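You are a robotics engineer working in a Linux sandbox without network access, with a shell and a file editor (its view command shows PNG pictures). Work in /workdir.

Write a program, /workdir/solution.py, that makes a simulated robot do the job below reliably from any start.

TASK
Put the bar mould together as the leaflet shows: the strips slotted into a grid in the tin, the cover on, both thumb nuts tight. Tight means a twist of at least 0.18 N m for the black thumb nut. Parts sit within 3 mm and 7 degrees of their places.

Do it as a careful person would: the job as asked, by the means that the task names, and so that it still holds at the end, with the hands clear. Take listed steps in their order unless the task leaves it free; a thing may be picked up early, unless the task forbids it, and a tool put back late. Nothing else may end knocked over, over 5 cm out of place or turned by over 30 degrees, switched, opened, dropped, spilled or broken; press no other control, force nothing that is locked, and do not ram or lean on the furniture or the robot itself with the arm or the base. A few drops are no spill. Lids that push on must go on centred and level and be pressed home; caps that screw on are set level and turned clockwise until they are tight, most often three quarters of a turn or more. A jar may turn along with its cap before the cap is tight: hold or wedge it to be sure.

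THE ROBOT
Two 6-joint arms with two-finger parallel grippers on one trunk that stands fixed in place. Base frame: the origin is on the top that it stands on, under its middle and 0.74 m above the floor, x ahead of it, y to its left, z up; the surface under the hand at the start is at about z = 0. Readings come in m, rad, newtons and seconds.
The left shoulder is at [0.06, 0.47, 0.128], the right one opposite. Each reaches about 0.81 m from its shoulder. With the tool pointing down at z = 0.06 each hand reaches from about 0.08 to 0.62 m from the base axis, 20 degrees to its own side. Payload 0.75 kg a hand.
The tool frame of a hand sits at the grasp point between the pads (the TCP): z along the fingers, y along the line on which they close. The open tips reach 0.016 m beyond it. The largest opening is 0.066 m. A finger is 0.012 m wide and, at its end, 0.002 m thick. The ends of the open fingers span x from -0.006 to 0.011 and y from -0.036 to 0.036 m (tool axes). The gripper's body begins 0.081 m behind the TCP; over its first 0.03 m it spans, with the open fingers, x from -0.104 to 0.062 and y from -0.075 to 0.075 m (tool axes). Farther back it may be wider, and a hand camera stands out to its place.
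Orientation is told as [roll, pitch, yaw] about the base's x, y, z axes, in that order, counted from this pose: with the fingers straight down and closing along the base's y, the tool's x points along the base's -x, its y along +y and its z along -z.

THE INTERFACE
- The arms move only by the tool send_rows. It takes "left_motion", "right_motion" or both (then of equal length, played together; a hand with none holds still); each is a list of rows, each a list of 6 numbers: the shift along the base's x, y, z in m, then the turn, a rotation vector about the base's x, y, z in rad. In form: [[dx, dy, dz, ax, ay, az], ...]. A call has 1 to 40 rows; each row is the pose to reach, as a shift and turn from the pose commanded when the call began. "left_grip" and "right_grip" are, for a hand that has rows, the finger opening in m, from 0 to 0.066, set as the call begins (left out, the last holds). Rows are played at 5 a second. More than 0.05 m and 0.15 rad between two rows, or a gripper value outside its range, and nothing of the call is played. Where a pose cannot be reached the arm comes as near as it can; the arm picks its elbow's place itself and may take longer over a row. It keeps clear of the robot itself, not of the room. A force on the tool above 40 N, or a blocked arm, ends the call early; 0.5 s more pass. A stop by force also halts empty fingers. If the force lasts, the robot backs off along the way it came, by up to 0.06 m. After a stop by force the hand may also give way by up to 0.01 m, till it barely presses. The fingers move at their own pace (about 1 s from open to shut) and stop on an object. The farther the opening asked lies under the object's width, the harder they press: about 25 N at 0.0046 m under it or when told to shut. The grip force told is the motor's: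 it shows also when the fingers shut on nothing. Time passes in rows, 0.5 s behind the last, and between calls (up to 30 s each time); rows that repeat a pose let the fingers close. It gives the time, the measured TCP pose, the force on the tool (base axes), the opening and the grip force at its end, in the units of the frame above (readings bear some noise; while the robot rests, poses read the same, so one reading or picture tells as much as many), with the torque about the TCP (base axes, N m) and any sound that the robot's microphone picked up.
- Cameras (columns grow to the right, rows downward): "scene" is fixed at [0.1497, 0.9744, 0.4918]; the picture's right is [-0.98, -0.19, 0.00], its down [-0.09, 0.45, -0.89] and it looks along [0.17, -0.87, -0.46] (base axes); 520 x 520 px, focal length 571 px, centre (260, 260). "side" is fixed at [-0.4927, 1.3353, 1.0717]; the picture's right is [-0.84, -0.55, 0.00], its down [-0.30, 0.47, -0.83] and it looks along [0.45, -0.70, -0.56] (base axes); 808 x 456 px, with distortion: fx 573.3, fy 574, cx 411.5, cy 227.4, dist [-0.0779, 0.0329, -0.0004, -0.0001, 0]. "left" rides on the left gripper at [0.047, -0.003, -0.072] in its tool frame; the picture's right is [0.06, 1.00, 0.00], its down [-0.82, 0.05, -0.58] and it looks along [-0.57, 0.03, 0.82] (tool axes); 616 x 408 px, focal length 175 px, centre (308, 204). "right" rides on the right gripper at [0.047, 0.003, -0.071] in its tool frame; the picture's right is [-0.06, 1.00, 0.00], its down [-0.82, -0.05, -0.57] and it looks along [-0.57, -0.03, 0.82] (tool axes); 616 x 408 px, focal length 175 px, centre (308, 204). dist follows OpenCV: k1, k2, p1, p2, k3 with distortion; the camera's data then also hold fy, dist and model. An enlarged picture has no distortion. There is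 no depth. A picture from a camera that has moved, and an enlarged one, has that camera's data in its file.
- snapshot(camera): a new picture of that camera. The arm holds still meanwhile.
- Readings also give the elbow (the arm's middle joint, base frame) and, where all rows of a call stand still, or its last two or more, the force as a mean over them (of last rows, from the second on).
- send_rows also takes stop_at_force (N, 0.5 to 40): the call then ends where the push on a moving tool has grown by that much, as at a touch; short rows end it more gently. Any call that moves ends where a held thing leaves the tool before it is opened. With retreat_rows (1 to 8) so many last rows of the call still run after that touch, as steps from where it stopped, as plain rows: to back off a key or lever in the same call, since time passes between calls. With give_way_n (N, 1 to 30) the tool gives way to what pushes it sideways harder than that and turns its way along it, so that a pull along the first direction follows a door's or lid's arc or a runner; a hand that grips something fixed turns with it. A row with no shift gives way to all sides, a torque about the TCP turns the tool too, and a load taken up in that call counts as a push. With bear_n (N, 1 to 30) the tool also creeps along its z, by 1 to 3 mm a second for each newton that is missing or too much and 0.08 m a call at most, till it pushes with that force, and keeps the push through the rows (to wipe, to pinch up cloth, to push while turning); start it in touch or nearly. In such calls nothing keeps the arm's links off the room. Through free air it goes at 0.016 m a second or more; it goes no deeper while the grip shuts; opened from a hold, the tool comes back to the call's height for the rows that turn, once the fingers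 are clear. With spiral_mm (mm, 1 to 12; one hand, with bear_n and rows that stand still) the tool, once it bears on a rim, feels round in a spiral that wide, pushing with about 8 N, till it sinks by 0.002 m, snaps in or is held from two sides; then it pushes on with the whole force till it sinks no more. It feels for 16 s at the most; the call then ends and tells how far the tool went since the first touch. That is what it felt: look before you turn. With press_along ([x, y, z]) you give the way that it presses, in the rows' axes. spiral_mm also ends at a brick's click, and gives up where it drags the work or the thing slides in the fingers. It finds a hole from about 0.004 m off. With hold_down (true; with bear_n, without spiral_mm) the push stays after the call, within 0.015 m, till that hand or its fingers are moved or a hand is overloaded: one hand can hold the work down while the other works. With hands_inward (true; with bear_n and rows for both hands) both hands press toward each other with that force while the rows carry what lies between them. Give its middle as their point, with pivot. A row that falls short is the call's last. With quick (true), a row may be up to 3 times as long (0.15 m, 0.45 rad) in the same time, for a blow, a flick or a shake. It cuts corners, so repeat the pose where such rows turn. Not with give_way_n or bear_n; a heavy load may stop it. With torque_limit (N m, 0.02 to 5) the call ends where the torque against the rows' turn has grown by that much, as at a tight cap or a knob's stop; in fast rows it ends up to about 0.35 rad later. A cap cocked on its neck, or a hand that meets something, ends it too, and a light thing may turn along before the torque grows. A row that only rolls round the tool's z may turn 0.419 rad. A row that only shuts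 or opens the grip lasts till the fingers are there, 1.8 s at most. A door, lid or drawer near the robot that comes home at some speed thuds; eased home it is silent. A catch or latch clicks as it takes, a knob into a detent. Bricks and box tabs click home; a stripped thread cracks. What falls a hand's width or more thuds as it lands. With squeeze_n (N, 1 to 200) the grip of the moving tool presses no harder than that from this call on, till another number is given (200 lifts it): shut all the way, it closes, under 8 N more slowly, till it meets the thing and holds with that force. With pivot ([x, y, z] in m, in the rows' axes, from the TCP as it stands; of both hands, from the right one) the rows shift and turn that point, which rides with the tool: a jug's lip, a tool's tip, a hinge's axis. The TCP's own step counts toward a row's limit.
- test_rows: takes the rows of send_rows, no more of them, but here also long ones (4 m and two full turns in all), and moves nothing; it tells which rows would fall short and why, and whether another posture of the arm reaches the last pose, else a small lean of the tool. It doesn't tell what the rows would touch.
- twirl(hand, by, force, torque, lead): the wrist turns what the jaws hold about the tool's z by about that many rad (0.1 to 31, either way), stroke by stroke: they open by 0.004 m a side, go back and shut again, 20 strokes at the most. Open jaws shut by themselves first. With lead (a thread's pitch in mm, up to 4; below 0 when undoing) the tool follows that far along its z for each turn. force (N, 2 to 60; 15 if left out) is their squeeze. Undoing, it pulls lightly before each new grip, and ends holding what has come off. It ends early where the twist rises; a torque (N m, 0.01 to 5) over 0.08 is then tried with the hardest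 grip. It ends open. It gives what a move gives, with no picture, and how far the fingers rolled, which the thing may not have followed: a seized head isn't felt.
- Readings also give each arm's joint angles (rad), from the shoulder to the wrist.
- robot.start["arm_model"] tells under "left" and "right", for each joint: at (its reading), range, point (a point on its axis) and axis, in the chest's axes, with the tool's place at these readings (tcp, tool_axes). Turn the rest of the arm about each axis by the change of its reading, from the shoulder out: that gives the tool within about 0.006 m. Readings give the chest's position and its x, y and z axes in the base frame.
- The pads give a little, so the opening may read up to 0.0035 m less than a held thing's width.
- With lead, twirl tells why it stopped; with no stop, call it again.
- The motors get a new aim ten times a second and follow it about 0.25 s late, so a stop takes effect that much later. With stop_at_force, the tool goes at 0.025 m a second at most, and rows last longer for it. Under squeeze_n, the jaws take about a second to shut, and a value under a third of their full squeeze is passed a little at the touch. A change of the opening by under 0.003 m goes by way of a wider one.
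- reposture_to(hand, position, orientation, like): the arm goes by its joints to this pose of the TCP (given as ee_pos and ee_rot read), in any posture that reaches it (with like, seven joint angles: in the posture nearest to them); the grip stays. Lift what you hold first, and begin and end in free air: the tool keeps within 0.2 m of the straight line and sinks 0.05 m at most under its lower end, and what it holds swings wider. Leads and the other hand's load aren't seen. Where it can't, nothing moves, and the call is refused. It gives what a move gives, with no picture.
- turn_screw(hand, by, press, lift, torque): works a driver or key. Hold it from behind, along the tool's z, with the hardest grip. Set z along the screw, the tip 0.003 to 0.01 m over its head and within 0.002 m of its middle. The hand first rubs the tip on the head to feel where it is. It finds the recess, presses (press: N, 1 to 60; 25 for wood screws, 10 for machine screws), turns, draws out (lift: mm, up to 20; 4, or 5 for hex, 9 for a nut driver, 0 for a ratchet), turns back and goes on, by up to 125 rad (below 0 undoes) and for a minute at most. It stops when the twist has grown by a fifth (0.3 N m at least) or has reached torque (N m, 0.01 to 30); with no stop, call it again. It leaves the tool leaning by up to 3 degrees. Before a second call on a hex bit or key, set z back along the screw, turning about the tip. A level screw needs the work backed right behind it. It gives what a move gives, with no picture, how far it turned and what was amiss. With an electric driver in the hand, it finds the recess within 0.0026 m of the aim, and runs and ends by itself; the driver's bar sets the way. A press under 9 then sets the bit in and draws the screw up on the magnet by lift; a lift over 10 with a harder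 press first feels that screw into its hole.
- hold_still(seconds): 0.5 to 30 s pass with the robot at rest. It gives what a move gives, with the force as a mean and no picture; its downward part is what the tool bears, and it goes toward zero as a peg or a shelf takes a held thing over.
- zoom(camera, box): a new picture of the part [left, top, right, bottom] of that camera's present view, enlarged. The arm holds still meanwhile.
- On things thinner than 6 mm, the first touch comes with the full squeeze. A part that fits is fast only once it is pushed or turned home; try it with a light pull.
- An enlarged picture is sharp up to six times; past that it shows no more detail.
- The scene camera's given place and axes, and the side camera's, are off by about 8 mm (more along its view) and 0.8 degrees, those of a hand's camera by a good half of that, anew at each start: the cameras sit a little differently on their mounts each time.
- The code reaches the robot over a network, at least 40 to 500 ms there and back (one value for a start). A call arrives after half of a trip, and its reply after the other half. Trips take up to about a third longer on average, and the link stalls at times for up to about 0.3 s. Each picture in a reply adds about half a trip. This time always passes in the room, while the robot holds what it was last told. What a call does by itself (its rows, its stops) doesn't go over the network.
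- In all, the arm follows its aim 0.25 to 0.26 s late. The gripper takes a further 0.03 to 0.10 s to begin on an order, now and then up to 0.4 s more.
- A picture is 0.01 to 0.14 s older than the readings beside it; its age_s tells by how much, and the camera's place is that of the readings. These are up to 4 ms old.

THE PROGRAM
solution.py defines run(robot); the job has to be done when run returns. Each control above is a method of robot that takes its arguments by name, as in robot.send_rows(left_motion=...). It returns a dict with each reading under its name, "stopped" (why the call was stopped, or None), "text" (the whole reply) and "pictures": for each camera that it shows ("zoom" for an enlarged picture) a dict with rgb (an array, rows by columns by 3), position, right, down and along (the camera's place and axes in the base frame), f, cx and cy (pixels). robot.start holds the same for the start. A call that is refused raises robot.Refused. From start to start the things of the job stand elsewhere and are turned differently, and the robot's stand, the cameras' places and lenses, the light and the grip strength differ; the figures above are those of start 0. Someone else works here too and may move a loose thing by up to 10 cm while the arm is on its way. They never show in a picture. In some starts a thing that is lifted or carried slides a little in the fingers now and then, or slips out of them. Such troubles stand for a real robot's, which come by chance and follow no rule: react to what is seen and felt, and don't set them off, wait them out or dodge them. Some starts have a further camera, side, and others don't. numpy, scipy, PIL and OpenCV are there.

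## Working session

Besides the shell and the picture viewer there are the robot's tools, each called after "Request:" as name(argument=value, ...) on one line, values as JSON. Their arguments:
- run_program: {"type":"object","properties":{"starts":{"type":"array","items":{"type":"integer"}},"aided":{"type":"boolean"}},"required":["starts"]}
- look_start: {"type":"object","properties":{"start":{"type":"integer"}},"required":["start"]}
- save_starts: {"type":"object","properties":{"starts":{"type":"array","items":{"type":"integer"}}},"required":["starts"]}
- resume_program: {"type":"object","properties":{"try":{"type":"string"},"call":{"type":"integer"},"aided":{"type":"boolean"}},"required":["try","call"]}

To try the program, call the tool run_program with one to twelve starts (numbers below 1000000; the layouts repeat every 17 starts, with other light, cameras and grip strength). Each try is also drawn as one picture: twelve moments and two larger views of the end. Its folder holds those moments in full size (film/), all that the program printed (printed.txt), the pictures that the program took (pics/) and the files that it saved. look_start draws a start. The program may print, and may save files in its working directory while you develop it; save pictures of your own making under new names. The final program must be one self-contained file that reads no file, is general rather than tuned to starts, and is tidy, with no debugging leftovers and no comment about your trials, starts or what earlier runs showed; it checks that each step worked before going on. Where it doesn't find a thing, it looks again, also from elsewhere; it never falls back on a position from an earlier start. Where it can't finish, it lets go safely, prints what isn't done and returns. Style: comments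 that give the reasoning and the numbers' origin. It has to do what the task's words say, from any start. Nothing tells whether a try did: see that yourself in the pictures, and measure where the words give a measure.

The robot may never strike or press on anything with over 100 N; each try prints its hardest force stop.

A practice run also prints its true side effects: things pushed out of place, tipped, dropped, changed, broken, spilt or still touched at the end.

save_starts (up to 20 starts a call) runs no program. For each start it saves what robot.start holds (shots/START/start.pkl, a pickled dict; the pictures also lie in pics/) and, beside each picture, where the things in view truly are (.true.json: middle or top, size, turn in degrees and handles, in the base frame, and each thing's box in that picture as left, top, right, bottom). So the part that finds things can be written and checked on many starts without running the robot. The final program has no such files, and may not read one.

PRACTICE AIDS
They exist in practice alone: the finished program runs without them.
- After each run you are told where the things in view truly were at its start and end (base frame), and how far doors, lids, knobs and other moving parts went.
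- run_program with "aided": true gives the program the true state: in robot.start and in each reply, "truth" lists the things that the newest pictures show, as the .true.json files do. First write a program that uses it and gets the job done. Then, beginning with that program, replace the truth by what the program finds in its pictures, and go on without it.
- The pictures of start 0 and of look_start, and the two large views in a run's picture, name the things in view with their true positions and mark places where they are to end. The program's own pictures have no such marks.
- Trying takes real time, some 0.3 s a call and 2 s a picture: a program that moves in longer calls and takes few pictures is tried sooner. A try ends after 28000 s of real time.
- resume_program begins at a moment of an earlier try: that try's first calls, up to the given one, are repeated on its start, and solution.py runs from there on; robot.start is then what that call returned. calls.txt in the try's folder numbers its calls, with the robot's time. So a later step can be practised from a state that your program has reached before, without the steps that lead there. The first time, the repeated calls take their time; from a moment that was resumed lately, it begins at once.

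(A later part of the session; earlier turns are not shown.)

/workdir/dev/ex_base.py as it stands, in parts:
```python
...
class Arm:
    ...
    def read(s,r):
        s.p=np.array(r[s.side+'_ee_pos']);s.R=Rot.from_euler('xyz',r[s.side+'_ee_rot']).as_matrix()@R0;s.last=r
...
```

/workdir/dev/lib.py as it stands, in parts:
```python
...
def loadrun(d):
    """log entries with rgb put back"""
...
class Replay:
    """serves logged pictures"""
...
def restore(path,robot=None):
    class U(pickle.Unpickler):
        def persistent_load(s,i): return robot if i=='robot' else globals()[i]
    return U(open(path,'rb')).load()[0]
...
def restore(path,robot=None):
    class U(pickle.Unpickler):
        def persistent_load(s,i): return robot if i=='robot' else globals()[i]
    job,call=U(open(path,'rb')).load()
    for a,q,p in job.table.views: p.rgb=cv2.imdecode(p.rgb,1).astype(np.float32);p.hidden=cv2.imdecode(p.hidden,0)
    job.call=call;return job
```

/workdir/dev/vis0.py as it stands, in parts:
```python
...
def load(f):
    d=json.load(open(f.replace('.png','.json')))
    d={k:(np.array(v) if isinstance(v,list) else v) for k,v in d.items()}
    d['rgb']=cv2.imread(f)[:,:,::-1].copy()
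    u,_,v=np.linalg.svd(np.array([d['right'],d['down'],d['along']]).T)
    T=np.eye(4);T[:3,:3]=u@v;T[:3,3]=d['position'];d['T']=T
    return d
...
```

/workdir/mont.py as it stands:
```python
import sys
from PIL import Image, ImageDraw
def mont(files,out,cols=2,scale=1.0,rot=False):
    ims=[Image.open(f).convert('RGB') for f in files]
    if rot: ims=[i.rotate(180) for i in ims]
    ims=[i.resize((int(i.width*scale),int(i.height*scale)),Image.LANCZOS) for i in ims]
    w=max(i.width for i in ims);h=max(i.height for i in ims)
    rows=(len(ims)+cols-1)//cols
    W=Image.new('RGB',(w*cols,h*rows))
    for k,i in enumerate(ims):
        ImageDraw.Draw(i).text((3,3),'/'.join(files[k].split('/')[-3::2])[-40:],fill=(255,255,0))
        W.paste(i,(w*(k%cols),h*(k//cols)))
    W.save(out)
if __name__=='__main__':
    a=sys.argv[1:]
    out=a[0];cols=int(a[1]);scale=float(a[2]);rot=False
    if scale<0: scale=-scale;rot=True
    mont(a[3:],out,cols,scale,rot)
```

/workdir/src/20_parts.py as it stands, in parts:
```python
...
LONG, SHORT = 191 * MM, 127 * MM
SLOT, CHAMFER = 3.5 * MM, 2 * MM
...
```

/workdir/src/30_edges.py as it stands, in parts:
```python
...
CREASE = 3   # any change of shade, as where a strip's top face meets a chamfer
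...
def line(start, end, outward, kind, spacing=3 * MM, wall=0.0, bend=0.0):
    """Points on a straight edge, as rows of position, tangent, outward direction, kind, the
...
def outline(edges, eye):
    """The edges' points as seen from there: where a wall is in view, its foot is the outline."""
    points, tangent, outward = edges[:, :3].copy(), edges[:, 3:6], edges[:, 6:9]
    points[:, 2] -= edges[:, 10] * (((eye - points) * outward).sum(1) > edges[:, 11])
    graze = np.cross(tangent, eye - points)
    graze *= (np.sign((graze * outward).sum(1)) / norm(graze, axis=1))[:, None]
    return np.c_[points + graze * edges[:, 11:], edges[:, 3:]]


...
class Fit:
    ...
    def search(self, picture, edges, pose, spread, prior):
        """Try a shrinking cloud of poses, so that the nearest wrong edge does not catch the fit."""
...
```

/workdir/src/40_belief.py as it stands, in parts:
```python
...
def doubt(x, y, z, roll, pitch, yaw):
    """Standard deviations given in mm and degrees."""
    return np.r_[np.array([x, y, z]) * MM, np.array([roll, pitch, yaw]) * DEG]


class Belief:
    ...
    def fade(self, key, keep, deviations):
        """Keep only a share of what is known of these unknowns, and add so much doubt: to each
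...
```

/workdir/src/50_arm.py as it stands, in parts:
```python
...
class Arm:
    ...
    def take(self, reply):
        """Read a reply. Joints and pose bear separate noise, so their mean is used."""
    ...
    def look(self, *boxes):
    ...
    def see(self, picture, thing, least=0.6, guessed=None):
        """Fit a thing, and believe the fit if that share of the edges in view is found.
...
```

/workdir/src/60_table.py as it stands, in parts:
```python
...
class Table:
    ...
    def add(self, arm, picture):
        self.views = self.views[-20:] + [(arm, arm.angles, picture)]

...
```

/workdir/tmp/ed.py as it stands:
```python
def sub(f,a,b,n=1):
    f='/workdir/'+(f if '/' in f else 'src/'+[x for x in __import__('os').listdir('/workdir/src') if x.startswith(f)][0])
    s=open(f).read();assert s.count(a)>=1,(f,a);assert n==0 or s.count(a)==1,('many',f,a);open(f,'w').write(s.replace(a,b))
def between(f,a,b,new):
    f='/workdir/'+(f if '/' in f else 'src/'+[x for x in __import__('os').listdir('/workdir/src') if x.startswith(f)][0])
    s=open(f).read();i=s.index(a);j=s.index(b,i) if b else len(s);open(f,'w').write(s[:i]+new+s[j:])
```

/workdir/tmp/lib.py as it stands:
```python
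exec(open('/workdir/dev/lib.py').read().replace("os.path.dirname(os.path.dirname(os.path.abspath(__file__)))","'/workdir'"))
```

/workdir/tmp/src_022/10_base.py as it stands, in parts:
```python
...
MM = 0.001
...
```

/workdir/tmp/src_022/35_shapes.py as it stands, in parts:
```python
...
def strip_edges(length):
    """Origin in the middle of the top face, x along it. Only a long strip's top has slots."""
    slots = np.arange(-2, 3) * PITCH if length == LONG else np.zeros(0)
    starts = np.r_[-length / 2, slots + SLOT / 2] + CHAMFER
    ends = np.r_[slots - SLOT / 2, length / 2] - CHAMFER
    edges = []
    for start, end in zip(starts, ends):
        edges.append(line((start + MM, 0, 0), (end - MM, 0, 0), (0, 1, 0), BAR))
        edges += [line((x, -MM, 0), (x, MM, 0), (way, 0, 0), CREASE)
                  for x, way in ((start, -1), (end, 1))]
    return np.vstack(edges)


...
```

```bash
cd /workdir && ./t 024 210 'pick strip 7' 'pick strip 8' 'held|TROUBLE|>>>|grip|tin OK' | sed -E 's/tw .*TRUE/TRUE/' | head -40; echo; ./t 024 218 'pick strip 6' 'pick strip 7' 'held|TROUBLE|>>>|grip|tin OK' | sed -E 's/tw .*TRUE/TRUE/'| head -80
```

```text
#210 >>> pick strip 7 clock 320.5
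#218 grip l 0 w 0.0014 28.1
#221 held strip 7 TRUE-B [8.1 -6. -0.8] yaw -0.7 tilt 0/0.4
#221 >>> lower strip 7 clock 339.9
#224 see l the tin OK 104/118 TRUE-B [5.4 -4.6 -0.2] yaw -0.7 tilt 0/0.1
#224 held strip 7 TRUE-B [7.1 -4.5 -1.5] yaw -0.7 tilt 0/0.4
#234 see l the tin OK 75/83 TRUE-B [5.5 -4.7 -0.2] yaw -0.7 tilt 0/0.1
#234 held strip 7 TRUE-B [7.6 -4.3 -2.3] yaw -0.8 tilt 0/0.2
#239 see l the tin OK 95/113 TRUE-B [5.3 -3.7 -0.2] yaw -0.6 tilt 0/0.1
#239 held strip 7 TRUE-B [8.3 -3.8 1.9] yaw 0.1 tilt 9/0.2
#253 see l the tin OK 75/82 TRUE-B [5.4 -3.8 -0.2] yaw -0.6 tilt 0/0.1
#253 held strip 7 TRUE-B [8.9 -3.7 1.5] yaw -0.5 tilt 9/0.2
#258 see l the tin OK 97/107 TRUE-B [5.3 -3.8 -0.2] yaw -0.5 tilt 0/0.1
#258 held strip 7 TRUE-B [8.1 -3.9 2.4] yaw -0.7 tilt 10/0.1
#266 see l the tin OK 77/83 TRUE-B [5.3 -3.8 -0.2] yaw -0.5 tilt 0/0.1
#266 held strip 7 TRUE-B [8.2 -4.1 2.] yaw -0.7 tilt 10/0.3
#271 see l the tin OK 98/118 TRUE-B [5.3 -3.9 -0.2] yaw -0.5 tilt 0/0.1
#271 held strip 7 TRUE-B [8.2 -4.1 2.5] yaw -0.6 tilt 10/0.3
#277 see l the tin OK 75/82 TRUE-B [5.2 -4.1 -0.2] yaw -0.6 tilt 0/0.1
#277 held strip 7 TRUE-B [8.2 -4.5 2.] yaw -0.5 tilt 10/0.2
#280 TROUBLE strip 7 does not go in
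#280 >>> recover clock 428.7
#281 >>> lower strip 7 clock 430.8
#284 held strip 7 TRUE-B [8.5 -7.2 2.7] yaw -0.4 tilt 10/0.5
#294 held strip 7 TRUE-B [8.3 -6.5 0.6] yaw 0.5 tilt 6/0.2
#297 >>> let_go strip 7 the rack clock 456.9
#298 grip l 0.012 w 0.0124 0.1
#300 >>> plan strip 7 clock 462.5
#302 >>> pick strip 7 clock 462.5
#309 grip l 0 w 0.0011 28.3
#312 held strip 7 TRUE-B [8.9 -6.2 -0.4] yaw 0.2 tilt 0/0.3
#312 >>> lower strip 7 clock 475.0
#315 see l the tin OK 107/120 TRUE-B [5.4 -3.7 -0.2] yaw -0.5 tilt 0/0.1
#315 held strip 7 TRUE-B [7.9 -3.9 -1.9] yaw -0.5 tilt 0/0.2
#323 see l the tin OK 75/82 TRUE-B [5.2 -3.9 -0.2] yaw -0.5 tilt 0/0.1
#323 held strip 7 TRUE-B [7.1 -3.9 -1.6] yaw -0.2 tilt 0/0.3
#326 >>> let_go strip 7 the tin clock 499.9
#327 grip l 0.012 w 0.0123 0.1
#330 see l the tin OK 130/146 TRUE-B [5.1 -4. -0.2] yaw -0.5 tilt 0/0.1
#330 >>> plan strip 8 clock 504.1

#181 >>> pick strip 6 clock 245.6
#189 grip l 0 w 0.0012 33.0
#192 held strip 6 TRUE-B [-2.2 -5.5 -0.2] yaw 0.4 tilt 0/0.5
#192 >>> lower strip 6 clock 262.7
#195 see l the tin OK 109/135 TRUE-B [-4.7 -3.3 -0.1] yaw -0.4 tilt 0/0.1
#195 held strip 6 TRUE-B [-1.7 -3.9 -1.3] yaw -0.3 tilt 0/0.1
#205 see l the tin OK 87/117 TRUE-B [-4.6 -3.3 -0.1] yaw -0.4 tilt 0/0.1
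#205 held strip 6 TRUE-B [-1.5 -2.9 -1.3] yaw 0.6 tilt 1/0.1
#210 see l the tin OK 98/132 TRUE-B [-4.9 -3.2 -0.1] yaw -0.4 tilt 0/0.1
#210 held strip 6 TRUE-B [-1. -3.1 2.] yaw -0.2 tilt 10/0.2
#218 see l the tin OK 86/116 TRUE-B [-4.9 -3.2 -0.1] yaw -0.4 tilt 0/0.1
#218 held strip 6 TRUE-B [0.1 -3.1 1.9] yaw -0.4 tilt 10/0.1
#223 see l the tin OK 109/141 TRUE-B [-4.5 -4.3 -0.1] yaw -0.4 tilt 0/0.1
#223 held strip 6 TRUE-B [-1.3 -4.3 2.] yaw -0.3 tilt 10/0.2
#231 see l the tin OK 86/114 TRUE-B [-4.6 -4.4 -0.1] yaw -0.5 tilt 0/0.1
#231 held strip 6 TRUE-B [-0.5 -4.1 2.7] yaw -0.1 tilt 10/0.1
#236 see l the tin OK 103/132 TRUE-B [-4.8 -4.4 -0.1] yaw -0.5 tilt 0/0.1
#236 held strip 6 TRUE-B [-1.6 -4.6 2.4] yaw -0.6 tilt 10/0.1
#246 see l the tin OK 81/118 TRUE-B [-4.7 -4.3 -0.1] yaw -0.6 tilt 0/0.1
#246 held strip 6 TRUE-B [-1.1 -4. 2.1] yaw -0.3 tilt 10/0.2
#249 TROUBLE strip 6 does not go in
#249 >>> recover clock 337.8
#250 >>> lower strip 6 clock 339.9
#253 held strip 6 TRUE-B [-1.8 -7.3 2.6] yaw -0.3 tilt 8/0.3
#261 held strip 6 TRUE-B [-2.2 -7.6 -0.3] yaw -0.3 tilt 3/0.1
#264 >>> let_go strip 6 the rack clock 361.9
#265 grip l 0.012 w 0.0122 0.0
#267 >>> plan strip 6 clock 367.8
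#269 >>> pick strip 6 clock 367.8
#276 grip l 0 w 0.0011 33.1
#279 held strip 6 TRUE-B [-2.4 -7.6 -1.4] yaw -0.4 tilt 1/0.7
#279 >>> lower strip 6 clock 378.2
#282 see l the tin OK 98/133 TRUE-B [-5.2 -4.4 -0.1] yaw -0.6 tilt 0/0.1
#282 held strip 6 TRUE-B [-2.5 -4.4 -2.1] yaw -0.7 tilt 0/0.1
#292 see l the tin OK 88/116 TRUE-B [-5.3 -4.4 -0.1] yaw -0.6 tilt 0/0.1
#292 held strip 6 TRUE-B [-1.8 -3.8 -1.9] yaw -0.3 tilt 1/0.1
#297 see l the tin OK 104/133 TRUE-B [-5.4 -4.4 -0.1] yaw -0.6 tilt 0/0.1
#297 held strip 6 TRUE-B [-1. -4.8 2.] yaw -0.5 tilt 10/0.4
#303 see l the tin OK 89/117 TRUE-B [-5.3 -4.3 -0.1] yaw -0.6 tilt 0/0.1
#303 held strip 6 TRUE-B [-0.8 -4.8 2.6] yaw -0.3 tilt 11/0.3
#308 see l the tin OK 114/142 TRUE-B [-5.5 -4.3 -0.1] yaw -0.6 tilt 0/0.1
#308 held strip 6 TRUE-B [-1.5 -4.3 2.3] yaw -0.3 tilt 10/0.3
#314 see l the tin OK 91/116 TRUE-B [-5.4 -4.3 -0.1] yaw -0.6 tilt 0/0.1
#314 held strip 6 TRUE-B [-1.4 -4.8 2.4] yaw -0.5 tilt 10/0.1
#319 see l the tin OK 105/132 TRUE-B [-5.4 -4.4 -0.1] yaw -0.6 tilt 0/0.1
#319 held strip 6 TRUE-B [-1.1 -4.2 2.1] yaw -0.6 tilt 10/0.2
#327 see l the tin OK 85/117 TRUE-B [-5.4 -4.4 -0.1] yaw -0.6 tilt 0/0.1
#327 held strip 6 TRUE-B [-1.5 -3.9 1.6] yaw -0.8 tilt 10/0.0
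#330 TROUBLE strip 6 does not go in
#330 >>> recover clock 447.2
#331 >>> lower strip 6 clock 449.3
#334 held strip 6 TRUE-B [-1.7 -8. 0.4] yaw -0.3 tilt 6/0.6
#342 held strip 6 TRUE-B [-2. -8.3 1.1] yaw -0.6 tilt 6/0.1
#345 >>> let_go strip 6 the rack clock 471.3
#346 grip l 0.012 w 0.0122 0.1
#348 >>> plan strip 6 clock 477.0
#350 >>> pick strip 6 clock 477.0
#357 grip l 0 w 0.001 33.1
#360 held strip 6 TRUE-B [-2.1 -5.4 -1.] yaw 0.7 tilt 5/2.0
#360 >>> lower strip 6 clock 487.7
#363 see l the tin OK 113/141 TRUE-B [-5.9 -4.1 -0.1] yaw -0.6 tilt 0/0.1
#363 held strip 6 TRUE-B [-4.4 -4.9 -2.8] yaw -0.0 tilt 3/0.2
#369 see l the tin OK 86/117 TRUE-B [-5.8 -4.1 -0.1] yaw -0.6 tilt 0/0.1
#369 held strip 6 TRUE-B [-4.3 -4.5 -2.] yaw 0.4 tilt 3/0.2
#372 >>> let_go strip 6 the tin clock 507.9
#373 grip l 0.012 w 0.0121 0.1
#376 see l the tin OK 126/152 TRUE-B [-5.8 -4.1 -0.1] yaw -0.6 tilt 0/0.1
#376 >>> plan strip 7 clock 512.5
```

```bash
cd /workdir && cat > tmp/heldstat.py <<'E'
import re,sys,glob,numpy as np
np.set_printoptions(precision=1,suppress=True,linewidth=200)
def vec(l): return np.array(re.search(r'TRUE-B \[([^\]]*)\]',l).group(1).split(),float)
allv={}
for d in sorted(glob.glob('runs/%s_start*'%sys.argv[1])):
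    L=open(d+'/trace.txt').read().split('\n');out=[]
    seen=set();cur=None
    for i,l in enumerate(L):
        m=re.search(r'>>> lower strip (\d)',l)
        if m and m.group(1) not in seen: cur=m.group(1);seen.add(cur);n=0
        if cur and 'held strip' in l and 'the tin' in L[i-1] and 'TRUE' in l and 'TRUE' in L[i-1]:
            n+=1
            if n==2:
                v=vec(l)-vec(L[i-1]);t=re.search(r'tilt (\d+)',l).group(1);out.append('%5.1f %4.1f %4.1f%s'%(*v,'*' if int(t)>1 else ' '));allv.setdefault(cur,[]).append(v);cur=None
    print(d[-3:],'|'.join(out))
for k,v in allv.items(): print(k,np.median(v,0),np.std(v,0))
E
python3 tmp/heldstat.py 024
```

```text
205   0.2  0.8  0.8 | -0.4 -0.3  0.4 | -0.5  1.4 -0.1 |  1.0  0.1  1.2 |  0.4 -0.8  0.6 | -0.4 -0.4 -7.0*| -1.0  0.6 -4.3*| -0.4  0.9  0.8 
206  -0.1  0.2 -0.2 | -0.1  0.5  0.2 | -0.2 -0.5  0.9 |  1.7  0.8  0.1 |  1.3 -0.5 -0.7 |  1.5 -0.1 -0.2 |  1.7 -0.3 -0.8 |  2.8 -0.3 -0.2 
210  -0.3  0.4 -2.4 | -0.2  0.0  0.1 | -0.2 -0.1  1.0 |  1.4 -0.2 -0.2 |  1.4 -0.9 -0.6 |  1.0 -0.2  1.1 |  2.1  0.4 -2.1 |  2.2  0.3 -1.4 
211   0.6 -0.4  0.4 | -0.2 -0.2  0.7 |  0.4  0.5  0.0 |  0.7 -0.5  0.7 | -0.5 -0.8 -1.5*|  1.6 -0.7  0.7 | -0.7 -0.7  0.5 | -0.2 -0.2  1.0 
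212  -0.2  0.0  0.1 |  0.7 -0.6 -2.7 |  0.4  0.5  0.1 |  0.6 -0.7 -0.8*| -0.3 -0.7  0.4 |  0.2 -0.6  0.4 | -0.3 -0.5  0.2 | -1.0  0.1 -2.5*
213 
214   0.0  0.1  0.4 |  0.8  0.4 -0.2 |  0.6  0.6  0.0 |  0.3  0.3  1.1 |  1.8 -0.5  0.1 |  0.9  0.2 -1.3 |  0.1  0.3  0.4 |  1.6  0.3 -0.7 
215   0.4  0.2  0.0 |  0.1 -0.3 -4.0 | -0.5  1.2  0.2 |  0.6  0.3  0.5 |  0.4  0.5 -0.1 | -0.3  0.0  1.3 |  1.4  0.5 -2.6*| -0.5 -0.3  0.0 
216  -0.1  0.5 -2.0 | -0.4 -0.1 -5.7*| -0.2 -0.3  0.0 | -0.8 -0.7  0.6 | -1.3 -0.5 -2.9*|  1.7  0.0  0.3 | -0.3 -0.1  0.8 |  1.5  0.1  0.5 
217   0.5  0.3 -0.1 | -0.1  0.5  0.6 | -0.7  1.0  0.7 |  1.3  0.1  0.3 |  0.5  0.4  0.5 | -0.7  0.1  1.0 | -0.1  0.3  0.6 | -2.0  0.8  0.3 
218   0.5  0.5  0.1 |  0.0 -0.1 -1.5 |  0.5  0.6  0.1 | -0.3  0.6  0.3 | -0.3  0.3  0.6 |  3.1  0.4 -1.2 |  0.2  0.2  0.3 |  0.3  0.3  0.1 
219   0.0 -0.3  0.6 |  0.5  0.3 -0.3 |  0.9  1.7 -0.3 |  2.1  0.1  1.1 |  0.8  0.4  1.4 |  0.6 -0.4  1.3 | -0.7  0.0  0.5 | -1.3  0.8 -0.2 
1 [0.  0.2 0.1] [0.3 0.3 1. ]
2 [-0.1 -0.1 -0.2] [0.4 0.4 2. ]
3 [-0.2  0.6  0.1] [0.5 0.7 0.4]
4 [0.7 0.1 0.5] [0.8 0.5 0.6]
5 [ 0.4 -0.5  0.1] [0.9 0.5 1.1]
6 [ 0.9 -0.1  0.4] [1.1 0.3 2.3]
7 [-0.1  0.2  0.3] [1.  0.4 1.6]
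8 [-0.2  0.3  0. ] [1.5 0.4 1. ]
```

```bash
cd /workdir && for s in 218 206; do ./t 024 $s 'pick strip 4' 'pick the cover' 'see l strip|>>> pick' | cut -c1-150; done; ls runs/024_start218 | head -30
```

```text
#121 >>> pick strip 4 clock 163.3
#124 see l strip 4 OK 42/42 cr 2/2 tw [-1.1 0.4 -0.2 0.2 -0.5 0.1] st [-1. 0.3 -0.1 0. -0.3 0.1] TRUE-B [-1.6 -0.8 0.3] yaw 0.2 tilt 0/0.0
#126 see l strip 4 OK 42/42 cr 2/2 tw [-0.2 0.3 -0.1 -0.1 -0.6 1.] st [-1.2 0.5 -0.1 0. -0.5 1.] TRUE-B [-1.3 -0.5 0.4] yaw 0.2 tilt 0/0.0
#128 see l strip 4 OK 34/34 cr 1/1 tw [-0.1 0.2 -0. -0. -0.1 -0.6] st [-1.3 0.6 -0.1 0. -0.5 0.6] TRUE-B [-1.2 -0.3 0.4] yaw 0.2 tilt 0/0.0
#150 >>> pick strip 5 clock 202.5
#153 see l strip 5 OK 42/42 cr 2/2 tw [-0.9 0.6 -0.4 0.3 -0.9 0.9] st [-0.8 0.4 -0.1 0. -0.4 0.8] TRUE-B [-1.8 -2.1 0.4] yaw -0.2 tilt 0/0.0
#155 see l strip 5 OK 42/42 cr 2/2 tw [-0.2 0. -0.1 0. -0.3 -0.5] st [-1. 0.5 -0.1 0. -0.5 0.5] TRUE-B [-1.7 -1.9 0.4] yaw -0.1 tilt 0/0.0
#157 see l strip 5 OK 35/35 cr 1/1 tw [-0.2 0. 0. -0. -0.2 -1.] st [-1.2 0.5 -0.1 0. -0.5 -0.3] TRUE-B [-1.7 -1.7 0.4] yaw -0.1 tilt 0/0.0
#181 >>> pick strip 6 clock 245.6
#184 see l strip 6 OK 42/42 cr 2/2 tw [1.6 0.6 1. -0.1 2.5 1.1] st [1.4 0.5 0.3 -0. 1. 0.9] TRUE-B [-1.7 -5.1 -0.] yaw -0.3 tilt 0/0.1
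#186 see l strip 6 OK 42/42 cr 2/2 tw [0.3 0.1 0.9 -0.4 2.6 0.6] st [1.7 0.6 0.6 -0. 2.1 1.3] TRUE-B [-1.7 -5.5 -0.4] yaw -0.3 tilt 0/0.1
#188 see l strip 6 OK 35/35 cr 1/1 tw [0.1 -0. -0. 0. -0. -1.4] st [1.7 0.6 0.6 -0. 2.1 0.2] TRUE-B [-1.7 -5.5 -0.4] yaw -0.3 tilt 0/0.1
#269 >>> pick strip 6 clock 367.8
#271 see l strip 6 OK 42/42 cr 2/2 tw [-0.4 -0.8 1.3 -0.2 6.3 3.1] st [-0.4 -0.7 1.2 0. 5.8 2.8] TRUE-B [-1.5 -7.2 -1.6] yaw -0.4 tilt 0/0.5
#273 see l strip 6 OK 42/42 cr 2/2 tw [-0.1 -0.1 -0.6 0.1 -2.2 0.1] st [-0.5 -0.8 0.7 0. 4.1 2.9] TRUE-B [-1.6 -7. -1.2] yaw -0.4 tilt 0/0.4
#275 see l strip 6 OK 34/34 cr 1/1 tw [0.3 0.3 -0.1 -0.1 1.1 0.4] st [-0.2 -0.5 0.7 0. 5.1 3.2] TRUE-B [-1.3 -7.2 -1.1] yaw -0.4 tilt 0/0.4
#350 >>> pick strip 6 clock 477.0
#352 see l strip 6 OK 42/42 cr 2/2 tw [-3.2 -0.4 5.2 -0.1 24.7 2.8] st [-2.8 -0.3 4.8 0.1 22.2 2.6] TRUE-B [-2. -6. -1.] yaw -0.6 tilt 5/1.7
#354 see l strip 6 OK 42/42 cr 2/2 tw [-0.4 0.1 0.6 -0.1 2.5 1.9] st [-3.1 -0.3 5.2 0.1 24.3 4.2] TRUE-B [-2. -5.7 -1.4] yaw -0.7 tilt 5/1.8
#356 see l strip 6 OK 35/35 cr 1/1 tw [0.2 0.1 -0.1 -0. 1.6 1.5] st [-2.9 -0.2 5.1 0.1 25.9 5.4] TRUE-B [-1.9 -5.8 -1.3] yaw -0.7 tilt 5/1.9
#378 >>> pick strip 7 clock 512.5
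#381 see l strip 7 OK 42/42 cr 2/2 tw [-0.5 0.6 -0.9 0.6 -2.6 0.5] st [-0.5 0.4 -0.3 0. -1.1 0.4] TRUE-B [-2.4 -4.9 0.6] yaw -0.5 tilt 0/0.1
#383 see l strip 7 OK 42/42 cr 2/2 tw [-0.4 0.1 -0.5 0.2 -1.5 0.1] st [-0.8 0.5 -0.5 0. -1.6 0.6] TRUE-B [-2.3 -4.5 0.8] yaw -0.5 tilt 0/0.1
#385 see l strip 7 OK 35/35 cr 1/1 tw [-0.2 0. 0. -0. -0.1 -0.8] st [-0.9 0.5 -0.5 0. -1.7 -0.] TRUE-B [-2.3 -4.3 0.8] yaw -0.5 tilt 0/0.1
#409 >>> pick strip 8 clock 558.2
#412 see l strip 8 OK 42/42 cr 2/2 tw [-0.6 0.7 -1. 0.8 -2.6 -0.] st [-0.5 0.6 -0.3 0. -1.1 0.] TRUE-B [-2. -4.8 0.8] yaw -0.5 tilt 0/0.1
#414 see l strip 8 OK 42/42 cr 2/2 tw [-0.3 -0. -0.5 0.3 -1.4 1.4] st [-0.8 0.5 -0.5 0. -1.6 1.2] TRUE-B [-2. -4.5 1.] yaw -0.5 tilt 0/0.1
#416 see l strip 8 OK 35/35 cr 1/1 tw [-0.3 0. 0. -0. -0.2 0.9] st [-1. 0.5 -0.5 0. -1.7 1.9] TRUE-B [-2. -4.2 1.] yaw -0.6 tilt 0/0.1
#115 >>> pick strip 4 clock 192.8
#118 see l strip 4 OK 42/42 cr 2/2 tw [1.1 0.7 1. 0.2 2.4 -0.9] st [0.9 0.5 0.4 0. 1. -0.8] TRUE-B [-0. -4.5 -0.2] yaw -0.4 tilt 0/0.1
#120 see l strip 4 OK 42/42 cr 2/2 tw [-0.2 0.3 0.5 -0.4 1.1 0.1] st [0.8 0.7 0.5 0. 1.5 -0.7] TRUE-B [0.2 -4.3 -0.4] yaw -0.4 tilt 0/0.1
#122 see l strip 4 OK 36/36 cr 1/1 tw [-0. 0.1 -0. -0. -0.1 -1.9] st [0.8 0.8 0.5 0. 1.5 -2.3] TRUE-B [0.2 -4.3 -0.4] yaw -0.3 tilt 0/0.1
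#148 >>> pick strip 5 clock 248.3
#151 see l strip 5 OK 42/42 cr 2/2 tw [0.9 0.9 0.9 0.2 2.3 -1.8] st [0.8 0.7 0.3 0. 0.9 -1.6] TRUE-B [-0. -5. -0.2] yaw -0.5 tilt 0/0.1
#153 see l strip 5 OK 42/42 cr 2/2 tw [-0.1 -0.1 0.2 -0.1 0.5 1.2] st [0.8 0.6 0.4 0. 1.2 -0.6] TRUE-B [-0.1 -5. -0.3] yaw -0.5 tilt 0/0.1
#155 see l strip 5 OK 36/36 cr 1/1 tw [-0.1 -0. -0. 0. -0.1 -1.1] st [0.7 0.6 0.4 0. 1.2 -1.6] TRUE-B [-0.1 -4.8 -0.3] yaw -0.5 tilt 0/0.1
#181 >>> pick strip 6 clock 305.6
#184 see l strip 6 OK 42/42 cr 2/2 tw [0.8 0.7 0.6 0.1 1.2 -0.3] st [0.7 0.6 0.2 0. 0.6 -0.3] TRUE-B [-0.1 -5.7 -0.1] yaw -0.6 tilt 0/0.0
#186 see l strip 6 OK 42/42 cr 2/2 tw [-0.3 -0.1 0.7 -0.3 1.7 -0.1] st [0.5 0.5 0.5 0. 1.3 -0.4] TRUE-B [-0.2 -5.5 -0.4] yaw -0.6 tilt 0/0.1
#188 see l strip 6 OK 35/35 cr 1/1 tw [0.3 0.2 -0. -0.1 0.1 -0.4] st [0.7 0.7 0.5 0. 1.3 -0.7] TRUE-B [-0. -5.8 -0.4] yaw -0.6 tilt 0/0.1
#271 >>> pick strip 6 clock 462.2
#273 see l strip 6 OK 42/42 cr 2/2 tw [-3.4 -0.6 5.8 -0.1 26.5 3.1] st [-2.8 -0.5 5.3 0.1 24. 2.9] TRUE-B [-0. -5.5 -0.7] yaw -0.7 tilt 5/1.5
#275 see l strip 6 OK 42/42 cr 2/2 tw [-0.4 0.1 0.5 -0.1 2.3 0.6] st [-3.2 -0.4 5.6 0.1 26.1 3.5] TRUE-B [0.1 -5.1 -1.1] yaw -0.7 tilt 5/1.6
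#277 see l strip 6 OK 36/36 cr 1/1 tw [-0.2 0.2 -0. -0.1 0.2 0.7] st [-3.3 -0.3 5.6 0.1 26.4 4.1] TRUE-B [0.2 -4.8 -1.1] yaw -0.8 tilt 5/1.6
#303 >>> pick strip 7 clock 511.1
#306 see l strip 7 OK 42/42 cr 2/2 tw [1.3 0.9 0.5 0.1 0.9 -0.7] st [1.1 0.7 0.2 0. 0.5 -0.7] TRUE-B [-0.4 -6.8 -0.2] yaw -0.6 tilt 0/0.0
#308 see l strip 7 OK 42/42 cr 2/2 tw [-0.1 -0.1 -0.1 0.1 -0.3 0.1] st [1.1 0.6 0.1 0. 0.4 -0.6] TRUE-B [-0.4 -6.7 -0.1] yaw -0.6 tilt 0/0.0
#310 see l strip 7 OK 36/36 cr 1/1 tw [-0.5 -0.2 0. 0.1 -0.3 -3.4] st [0.6 0.4 0.1 0. 0.3 -3.4] TRUE-B [-0.6 -6.2 -0.1] yaw -0.4 tilt 0/0.0
#336 >>> pick strip 8 clock 568.1
#339 see l strip 8 OK 42/42 cr 2/2 tw [1.1 0.8 0.6 -0.1 1.3 -0.1] st [0.9 0.6 0.2 0. 0.6 -0.1] TRUE-B [-0.3 -7. -0.2] yaw -0.7 tilt 0/0.0
#341 see l strip 8 OK 42/42 cr 2/2 tw [0. -0.1 -0.7 0.3 -1.6 -0.9] st [0.9 0.6 -0. -0. -0. -0.8] TRUE-B [-0.3 -6.9 0.1] yaw -0.6 tilt 0/0.0
#343 see l strip 8 OK 35/35 cr 1/1 tw [-0.5 0.2 -0. -0.1 -0.3 -1.3] st [0.5 0.7 -0. -0. -0. -1.8] TRUE-B [-0.1 -6.4 0.1] yaw -0.5 tilt 0/0.0
calls.txt
ck_strip_1.pkl
ck_strip_2.pkl
ck_strip_3.pkl
ck_strip_4.pkl
ck_strip_5.pkl
ck_strip_6.pkl
ck_strip_7.pkl
ck_strip_8.pkl
ck_the_cover.pkl
ck_thumb_nut_1.pkl
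ck_thumb_nut_2.pkl
ck_tighten_thumb_nut_1.pkl
ck_tighten_thumb_nut_2.pkl
film
film.png
log.pkl
ov0005.jpg
ov0007.jpg
ov0009.jpg
ov0011.jpg
ov0013.jpg
ov0015.jpg
ov0026.jpg
ov0028.jpg
ov0030.jpg
ov0034.jpg
ov0038.jpg
ov0044.jpg
ov0051.jpg
```

```bash
cd /workdir && cat > tmp/a.py <<'E'
import pickle,numpy as np
np.set_printoptions(precision=4,suppress=True,linewidth=200)
for s in (218,206):
    L=pickle.load(open('runs/024_start%d/log.pkl'%s,'rb'))
    for i in (30,124,184):
        print(s,i,L[i][0])
        for t in L[i][2].get('truth',[]):
            if 'slotted' in t['name'] or 'rack' in t['name']: print('  ',t['name'],t['centre'],t['yaw'],t['tilt'])
E
python3 tmp/a.py; ./t 024 218 'pick strip 5' 'pick strip 7' 'plan ->' | cut -c1-200
```

```text
218 30 zoom
   long slotted strip [0.191, 0.4, 0.019] -90.0 0
   long slotted strip [0.227, 0.4, 0.019] -90.0 0
   long slotted strip [0.263, 0.4, 0.019] -90.0 0
   short slotted strip [0.299, 0.4, 0.019] -90.0 0
   short slotted strip [0.335, 0.4, 0.019] -90.0 0
   short slotted strip [0.371, 0.4, 0.019] -90.0 0
   short slotted strip [0.407, 0.4, 0.019] -90.0 0
   short slotted strip [0.443, 0.4, 0.019] -90.0 0
218 124 zoom
   long slotted strip [0.286, 0.135, 0.025] 90.0 0
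   long slotted strip [0.318, 0.135, 0.025] -90.0 0
   long slotted strip [0.349, 0.135, 0.025] -90.0 0
   short slotted strip [0.299, 0.4, 0.019] -90.0 0
   short slotted strip [0.335, 0.4, 0.019] -90.0 0
   short slotted strip [0.371, 0.4, 0.019] -90.0 0
   short slotted strip [0.407, 0.4, 0.019] -90.0 0
   short slotted strip [0.443, 0.4, 0.019] -90.0 0
218 184 zoom
   long slotted strip [0.286, 0.135, 0.025] 90.0 0
   long slotted strip [0.318, 0.135, 0.025] -90.0 0
   long slotted strip [0.349, 0.135, 0.025] -90.0 0
   short slotted strip [0.317, 0.071, 0.025] 0.0 0
   short slotted strip [0.318, 0.102, 0.025] 0.0 0
   short slotted strip [0.371, 0.4, 0.019] -90.0 0
   short slotted strip [0.407, 0.4, 0.019] -90.0 0
   short slotted strip [0.443, 0.4, 0.019] -90.0 0
206 30 send_rows
   long slotted strip [0.335, 0.135, 0.069] -91.0 1
   long slotted strip [0.277, 0.4, 0.019] -90.0 0
   long slotted strip [0.313, 0.4, 0.019] -90.0 0
   short slotted strip [0.349, 0.4, 0.019] -90.0 0
   short slotted strip [0.385, 0.4, 0.019] -90.0 0
   short slotted strip [0.421, 0.4, 0.019] -90.0 0
   short slotted strip [0.457, 0.4, 0.019] -90.0 0
   short slotted strip [0.493, 0.4, 0.019] -90.0 0
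206 124 send_rows
   long slotted strip [0.335, 0.136, 0.025] -90.0 0
   long slotted strip [0.368, 0.135, 0.025] -90.0 0
   long slotted strip [0.399, 0.136, 0.025] -90.0 0
   short slotted strip [0.347, 0.401, 0.045] -90.0 0
   short slotted strip [0.385, 0.4, 0.019] -90.0 0
   short slotted strip [0.421, 0.4, 0.019] -90.0 0
   short slotted strip [0.457, 0.4, 0.019] -90.0 0
   short slotted strip [0.493, 0.4, 0.019] -90.0 0
206 184 zoom
   long slotted strip [0.336, 0.135, 0.025] -90.0 0
   long slotted strip [0.368, 0.135, 0.025] -90.0 0
   long slotted strip [0.4, 0.135, 0.025] -90.0 0
   short slotted strip [0.369, 0.07, 0.025] 0.0 0
   short slotted strip [0.369, 0.102, 0.025] 0.0 0
   short slotted strip [0.421, 0.4, 0.019] -90.0 0
   short slotted strip [0.457, 0.4, 0.019] -90.0 0
   short slotted strip [0.493, 0.4, 0.019] -90.0 0
#181 plan -> ((([12.5, -0. , 4.5]), 0), (0.0), (([0., 0., -1.]), 90))
#269 plan -> ((([12.5, -0. , 4.5]), 0), (0.0), (([0., 0., -1.]), 90))
#350 plan -> ((([12.5, -0. , 4.5]), 0), (0.0), (([0., 0., -1.]), 90))
#378 plan -> ((([12.5, -0. , 4.5]), 0), (0.0), (([32., 0., -1.]), 90))
```

```bash
cd /workdir && ls runs/024_start218/pics | sed -n 1,12p; cat tmp/crop.py; cat dev/lib.py; python3 -c "
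import cv2
for n in (153,155,157,184,186,188): print(cv2.imread('runs/024_start218/ov%04d.jpg'%n).shape)"; python3 mont.py tmp/m.png 3 0.75 runs/024_start218/ov0{153,155,157,184,186,188}.jpg
```

```text
000_left.json
000_left.png
000_right.json
000_right.png
000_scene.json
000_scene.png
000_side.json
000_side.png
004_zoom.json
004_zoom.png
006_zoom.json
006_zoom.png
import sys,cv2,numpy as np
# crop.py out cols scale x0 y0 x1 y1 files
out,cols,sc=sys.argv[1],int(sys.argv[2]),float(sys.argv[3]);x0,y0,x1,y1=map(int,sys.argv[4:8])
ims=[cv2.resize(cv2.imread(f)[y0:y1,x0:x1],None,fx=sc,fy=sc,interpolation=cv2.INTER_CUBIC) for f in sys.argv[8:]]
ims=[(255*(i/255.)**.6).astype(np.uint8) for i in ims]
while len(ims)%cols: ims.append(ims[0]*0)
cv2.imwrite(out,np.vstack([np.hstack(ims[i:i+cols]) for i in range(0,len(ims),cols)]))
"""dev: load src/*.py into one namespace"""
import glob,sys,os,pickle,json
_root=os.path.dirname(os.path.dirname(os.path.abspath(__file__)))
for _f in sorted(glob.glob(_root+'/src/*.py')):
    exec(compile(open(_f).read(),_f,'exec'),globals())
np.set_printoptions(precision=4,suppress=True,linewidth=170)
def loadpic(f):
    d=json.load(open(f.replace('.png','.json')))
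    d={k:(np.array(v) if isinstance(v,list) else v) for k,v in d.items()}
    d['rgb']=cv2.imread(f)[:,:,::-1].copy();d['file']=f
    return d
def loadrun(d):
    """log entries with rgb put back"""
    L=pickle.load(open(d+'/log.pkl','rb'))
    files=sorted(f for f in glob.glob(d+'/pics/*.png') if not f.split('/')[-1].startswith('000_'))
    for c,p in L[0][2]['pictures'].items(): p['rgb']=cv2.imread(d+'/pics/000_%s.png'%c)[:,:,::-1].copy()
    k=0
    for n,kw,r in L[1:]:
        for c,p in r.get('pictures',{}).items():
            p['rgb']=cv2.imread(files[k])[:,:,::-1].copy();p['file']=files[k];k+=1
    return L
def overlay(picture,items,sc=1,gamma=1.0):
    """items: (edges, pose in camera, good or None)"""
    im=(np.clip(picture.rgb/255,0,1)**gamma*255).astype(np.uint8)
    if sc!=1: im=cv2.resize(im,None,fx=sc,fy=sc,interpolation=cv2.INTER_CUBIC if sc>1 else cv2.INTER_AREA)
    for E,T,good in items:
        px=picture.project(carry(T,outline(E,inv(T)[:3,3])[:,:3]))
        for i,u in enumerate(px):
            if abs(u).max()<4000:
                c=(255,255,0) if good is None else (0,255,0) if good[i] else (255,0,0)
                cv2.circle(im,tuple(int(x) for x in((u+.5)*sc-.5)*16),16,c,-1,cv2.LINE_AA,4)
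    return im
def tile(ims,out,cols=2):
    ims=list(ims);h=max(i.shape[0] for i in ims);w=max(i.shape[1] for i in ims)
    ims=[np.pad(i,((0,h-i.shape[0]),(0,w-i.shape[1]),(0,0))) for i in ims]
    while len(ims)%cols: ims.append(ims[0]*0)
    cv2.imwrite(out,np.vstack([np.hstack(ims[i:i+cols]) for i in range(0,len(ims),cols)])[:,:,::-1])
class Replay:
    """serves logged pictures"""
    def __init__(s,L): s.start=L[0][2];s.L=L;s.queue=[]
    def zoom(s,**kw): return s.queue.pop(0)
    snapshot=zoom
def truth_pose(t):
    return upright(t['centre'],t['yaw']*DEG)
def restore(path,robot=None):
    class U(pickle.Unpickler):
        def persistent_load(s,i): return robot if i=='robot' else globals()[i]
    return U(open(path,'rb')).load()[0]
def aspicture(v):
    p=Picture.__new__(Picture);p.rgb=v['rgb'].astype(np.float32);p.hidden=v['hidden'].copy();p.f=v['f'];p.centre=v['centre'];p.size=np.array(p.rgb.shape[1::-1]);return p
def restore(path,robot=None):
    class U(pickle.Unpickler):
        def persistent_load(s,i): return robot if i=='robot' else globals()[i]
    job,call=U(open(path,'rb')).load()
    for a,q,p in job.table.views: p.rgb=cv2.imdecode(p.rgb,1).astype(np.float32);p.hidden=cv2.imdecode(p.hidden,0)
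    job.call=call;return job
(408, 616, 3)
(408, 616, 3)
(408, 616, 3)
(408, 616, 3)
(408, 616, 3)
(408, 616, 3)
```

View /workdir/tmp/m.png

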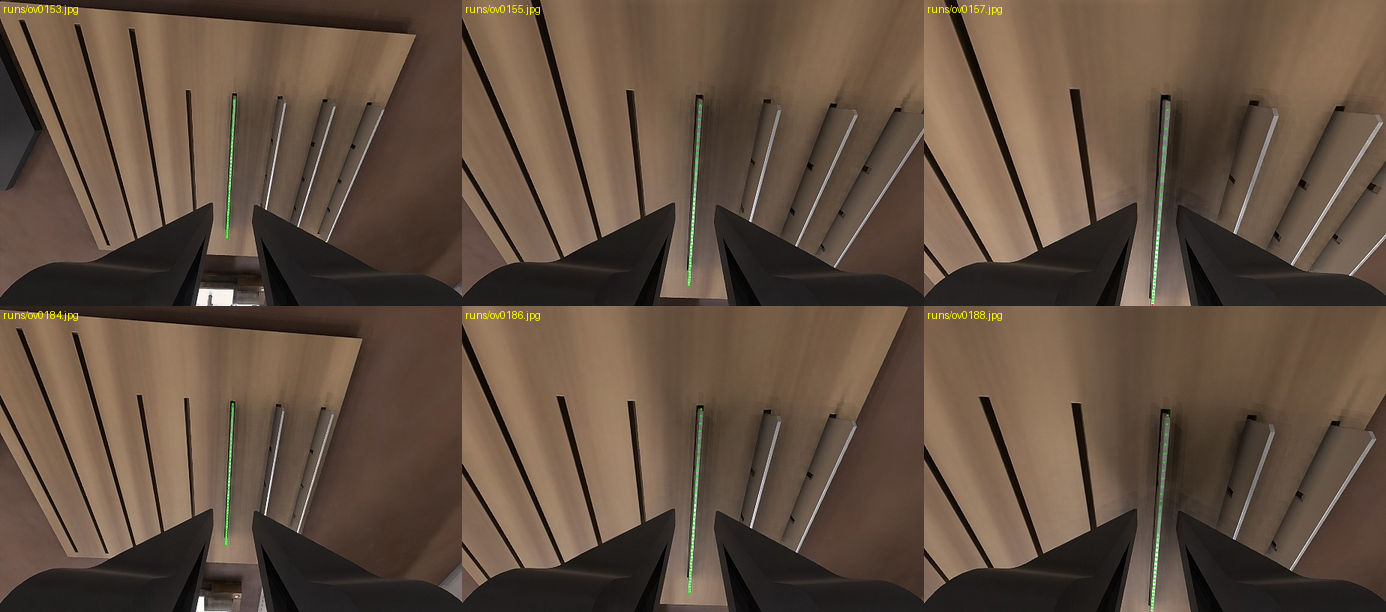

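```bash
cd /workdir && cat > tmp/a.py <<'E'
exec(open('tmp/lib.py').read())
L=loadrun('runs/024_start218')
ims=[]
for n in (153,155,157,184,186,188):
    raw=L[n][2]['pictures']['zoom']['rgb'][:,:,::-1];ov=cv2.imread('runs/024_start218/ov%04d.jpg'%n)
    g=(ov[...,1].astype(int)-ov[...,2]>70);ys,xs=np.nonzero(g)
    col=[]
    for y,x in ((ys.min(),int(xs[ys==ys.min()].mean())),(ys.max(),int(xs[ys==ys.max()].mean()))):
        y=min(y,408-20)
        col.append(np.hstack([cv2.resize(i[y-20:y+20,x-10:x+10],None,fx=6,fy=6,interpolation=cv2.INTER_CUBIC) for i in (raw,ov)]))
    ims.append(np.vstack(col))
cv2.imwrite('tmp/m.png',np.hstack(ims))
E
python3 tmp/a.py
```

```text
(no output)
```

View /workdir/tmp/m.png

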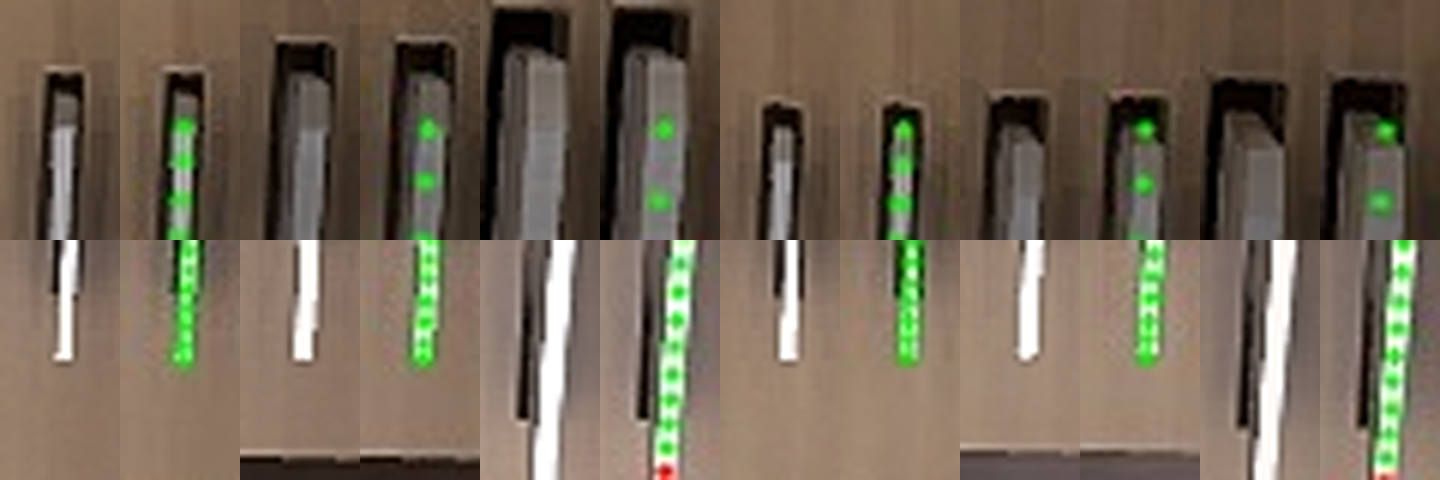

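```bash
cd /workdir && cp -r src tmp/src_024 && cat > tmp/p.py <<'E'
exec(open('tmp/ed.py').read())
sub('30','''    points[:, 2] -= edges[:, 10] * (((eye - points) * outward).sum(1) > edges[:, 11])
''','''    down = np.cross(tangent, outward)
    down *= -np.sign(down[:, 2:])
    points += down * edges[:, 10:11] * (((eye - points) * outward).sum(1) > edges[:, 11])[:, None]
''')
sub('35','''        edges += [line((x, -MM, 0), (x, MM, 0), (way, 0, 0), CREASE)
                  for x, way in ((start, -1), (end, 1))]
''','''        # Both ends of each chamfer, since either may be the only one that the light brings out.
        edges += [line((x, -MM, 0), (x, MM, 0), np.array([way, 0, 1]) / 2 ** 0.5, CREASE, wall=wall)
                  for x, way in ((start, -1), (end, 1)) for wall in (0, CHAMFER * 2 ** 0.5)]
''')
E
python3 tmp/p.py
cat > tmp/striptest.py <<'E'
import sys
exec(open('tmp/lib.py').read())
if len(sys.argv)>2: CHAMFER=float(sys.argv[2])*MM
np.set_printoptions(precision=1)
import re
for s in (205,206,210,211,212,214,215,216,217,218,219):
    d='runs/024_start%d'%s;L=loadrun(d);out=[]
    for n in range(3,8):
        robot=Replay(L);job=restore(d+'/ck_strip_%d.pkl'%(n+1),robot);arm=job.near;part=job.strips[n]
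        if sys.argv[1]=='new': part.edges=strip_edges(SHORT)
        k=0;i=job.call
        while k<3:
            i+=1;name,kw,r=L[i]
            if name=='send_rows': arm.take(r)
            if name=='zoom':
                robot.queue=[r];job.belief.fade(part,1,doubt(.5,.5,0,0,0,.2));arm.see(arm.look(),part,least=.5);k+=1
        st=job.belief[part];out.append('%5.1f %4.1f %4.1f'%(st[0]*1e3,st[2]*1e3,st[4]*1e3))
    print(s,' |'.join(out),flush=True)
E
python3 tmp/striptest.py new
```

```text
205  -0.8 -0.3 -0.2 | -0.6 -0.2  0.0 | -0.8 -0.2 -0.2 | -0.8 -0.3 -0.4 | -0.7 -0.3 -0.2
206  -1.0 -0.2 -1.1 | -0.9  0.1  0.4 | -1.2 -0.3 -1.2 | -1.1 -0.6 -2.3 | -1.1 -0.4 -1.0
210  -0.7 -0.1 -0.9 |  0.7  0.2  0.6 | -1.1 -0.3 -1.3 | -0.7 -0.3 -1.7 |  0.1 -0.0  0.1
211  -0.1 -0.1 -0.6 | -0.2  0.1 -0.2 | -0.0  0.1 -0.5 | -0.2  0.1 -0.2 | -0.4  0.3  0.1
212  -0.8 -0.2 -1.1 | -0.6 -0.1 -0.9 | -0.7 -0.2 -0.6 |  0.3  0.2 -0.9 |  0.2 -0.2  0.0
214   0.2 -0.1  0.1 |  0.1 -0.1  0.4 |  0.3  0.1  0.0 |  0.4 -0.2 -0.1 |  0.1 -0.1  0.5
215   0.5 -0.2 -0.2 | -0.7 -0.0  0.6 | -0.7  0.1  0.7 | -0.6  0.1  0.9 | -0.5  0.1  0.5
216  -0.5  0.0 -0.5 | -0.4  0.0 -0.3 | -0.6 -0.1 -0.8 | -0.4 -0.2 -0.9 | -0.5 -0.1 -0.5
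217  -0.6 -0.0 -0.7 | -0.4 -0.0 -0.8 | -0.4 -0.1 -1.1 | -0.3  0.0 -0.5 | -0.3 -0.2 -1.2
218  -1.2 -0.1 -1.0 |  0.5 -0.1 -1.1 |  1.4  0.5  1.9 | -0.9 -0.4 -1.7 |  0.9 -0.4 -1.6
219   0.1  0.0 -0.1 |  0.1 -0.0  0.1 |  0.3  0.2  0.4 |  0.4  0.2  0.1 |  0.3  0.3  0.9
```

```bash
cd /workdir && cat > tmp/a.py <<'E'
exec(open('tmp/lib.py').read())
import re
rows=[]
for s in (205,206,210,211,212,214,215,216,217,218,219):
    d='runs/024_start%d'%s;L=loadrun(d);T=open(d+'/trace.txt').read();row=[]
    for k in (4,6,8):
        ns=[int(x) for x in re.findall(r'#(\d+) see l strip %d'%k,T)][:3]
        for n in ns:
            raw=L[n][2]['pictures']['zoom']['rgb'][:,:,::-1];ov=cv2.imread(d+'/ov%04d.jpg'%n)
            g=(ov[...,1].astype(int)-ov[...,2]>70);ys,xs=np.nonzero(g);y=max(ys.min(),24);x=int(xs[ys==ys.min()].mean())
            row.append(cv2.resize(raw[y-24:y+20,x-11:x+11],None,fx=3,fy=3,interpolation=cv2.INTER_CUBIC))
    rows.append(np.hstack(row))
rows.append(rows[0]*0)
im=np.hstack([np.vstack(rows[:6]),np.full((132*6,10,3),255,np.uint8),np.vstack(rows[6:])])
cv2.imwrite('tmp/m.png',(255*(im/255)**.7).astype(np.uint8))
E
python3 tmp/a.py
```

```text
(no output)
```

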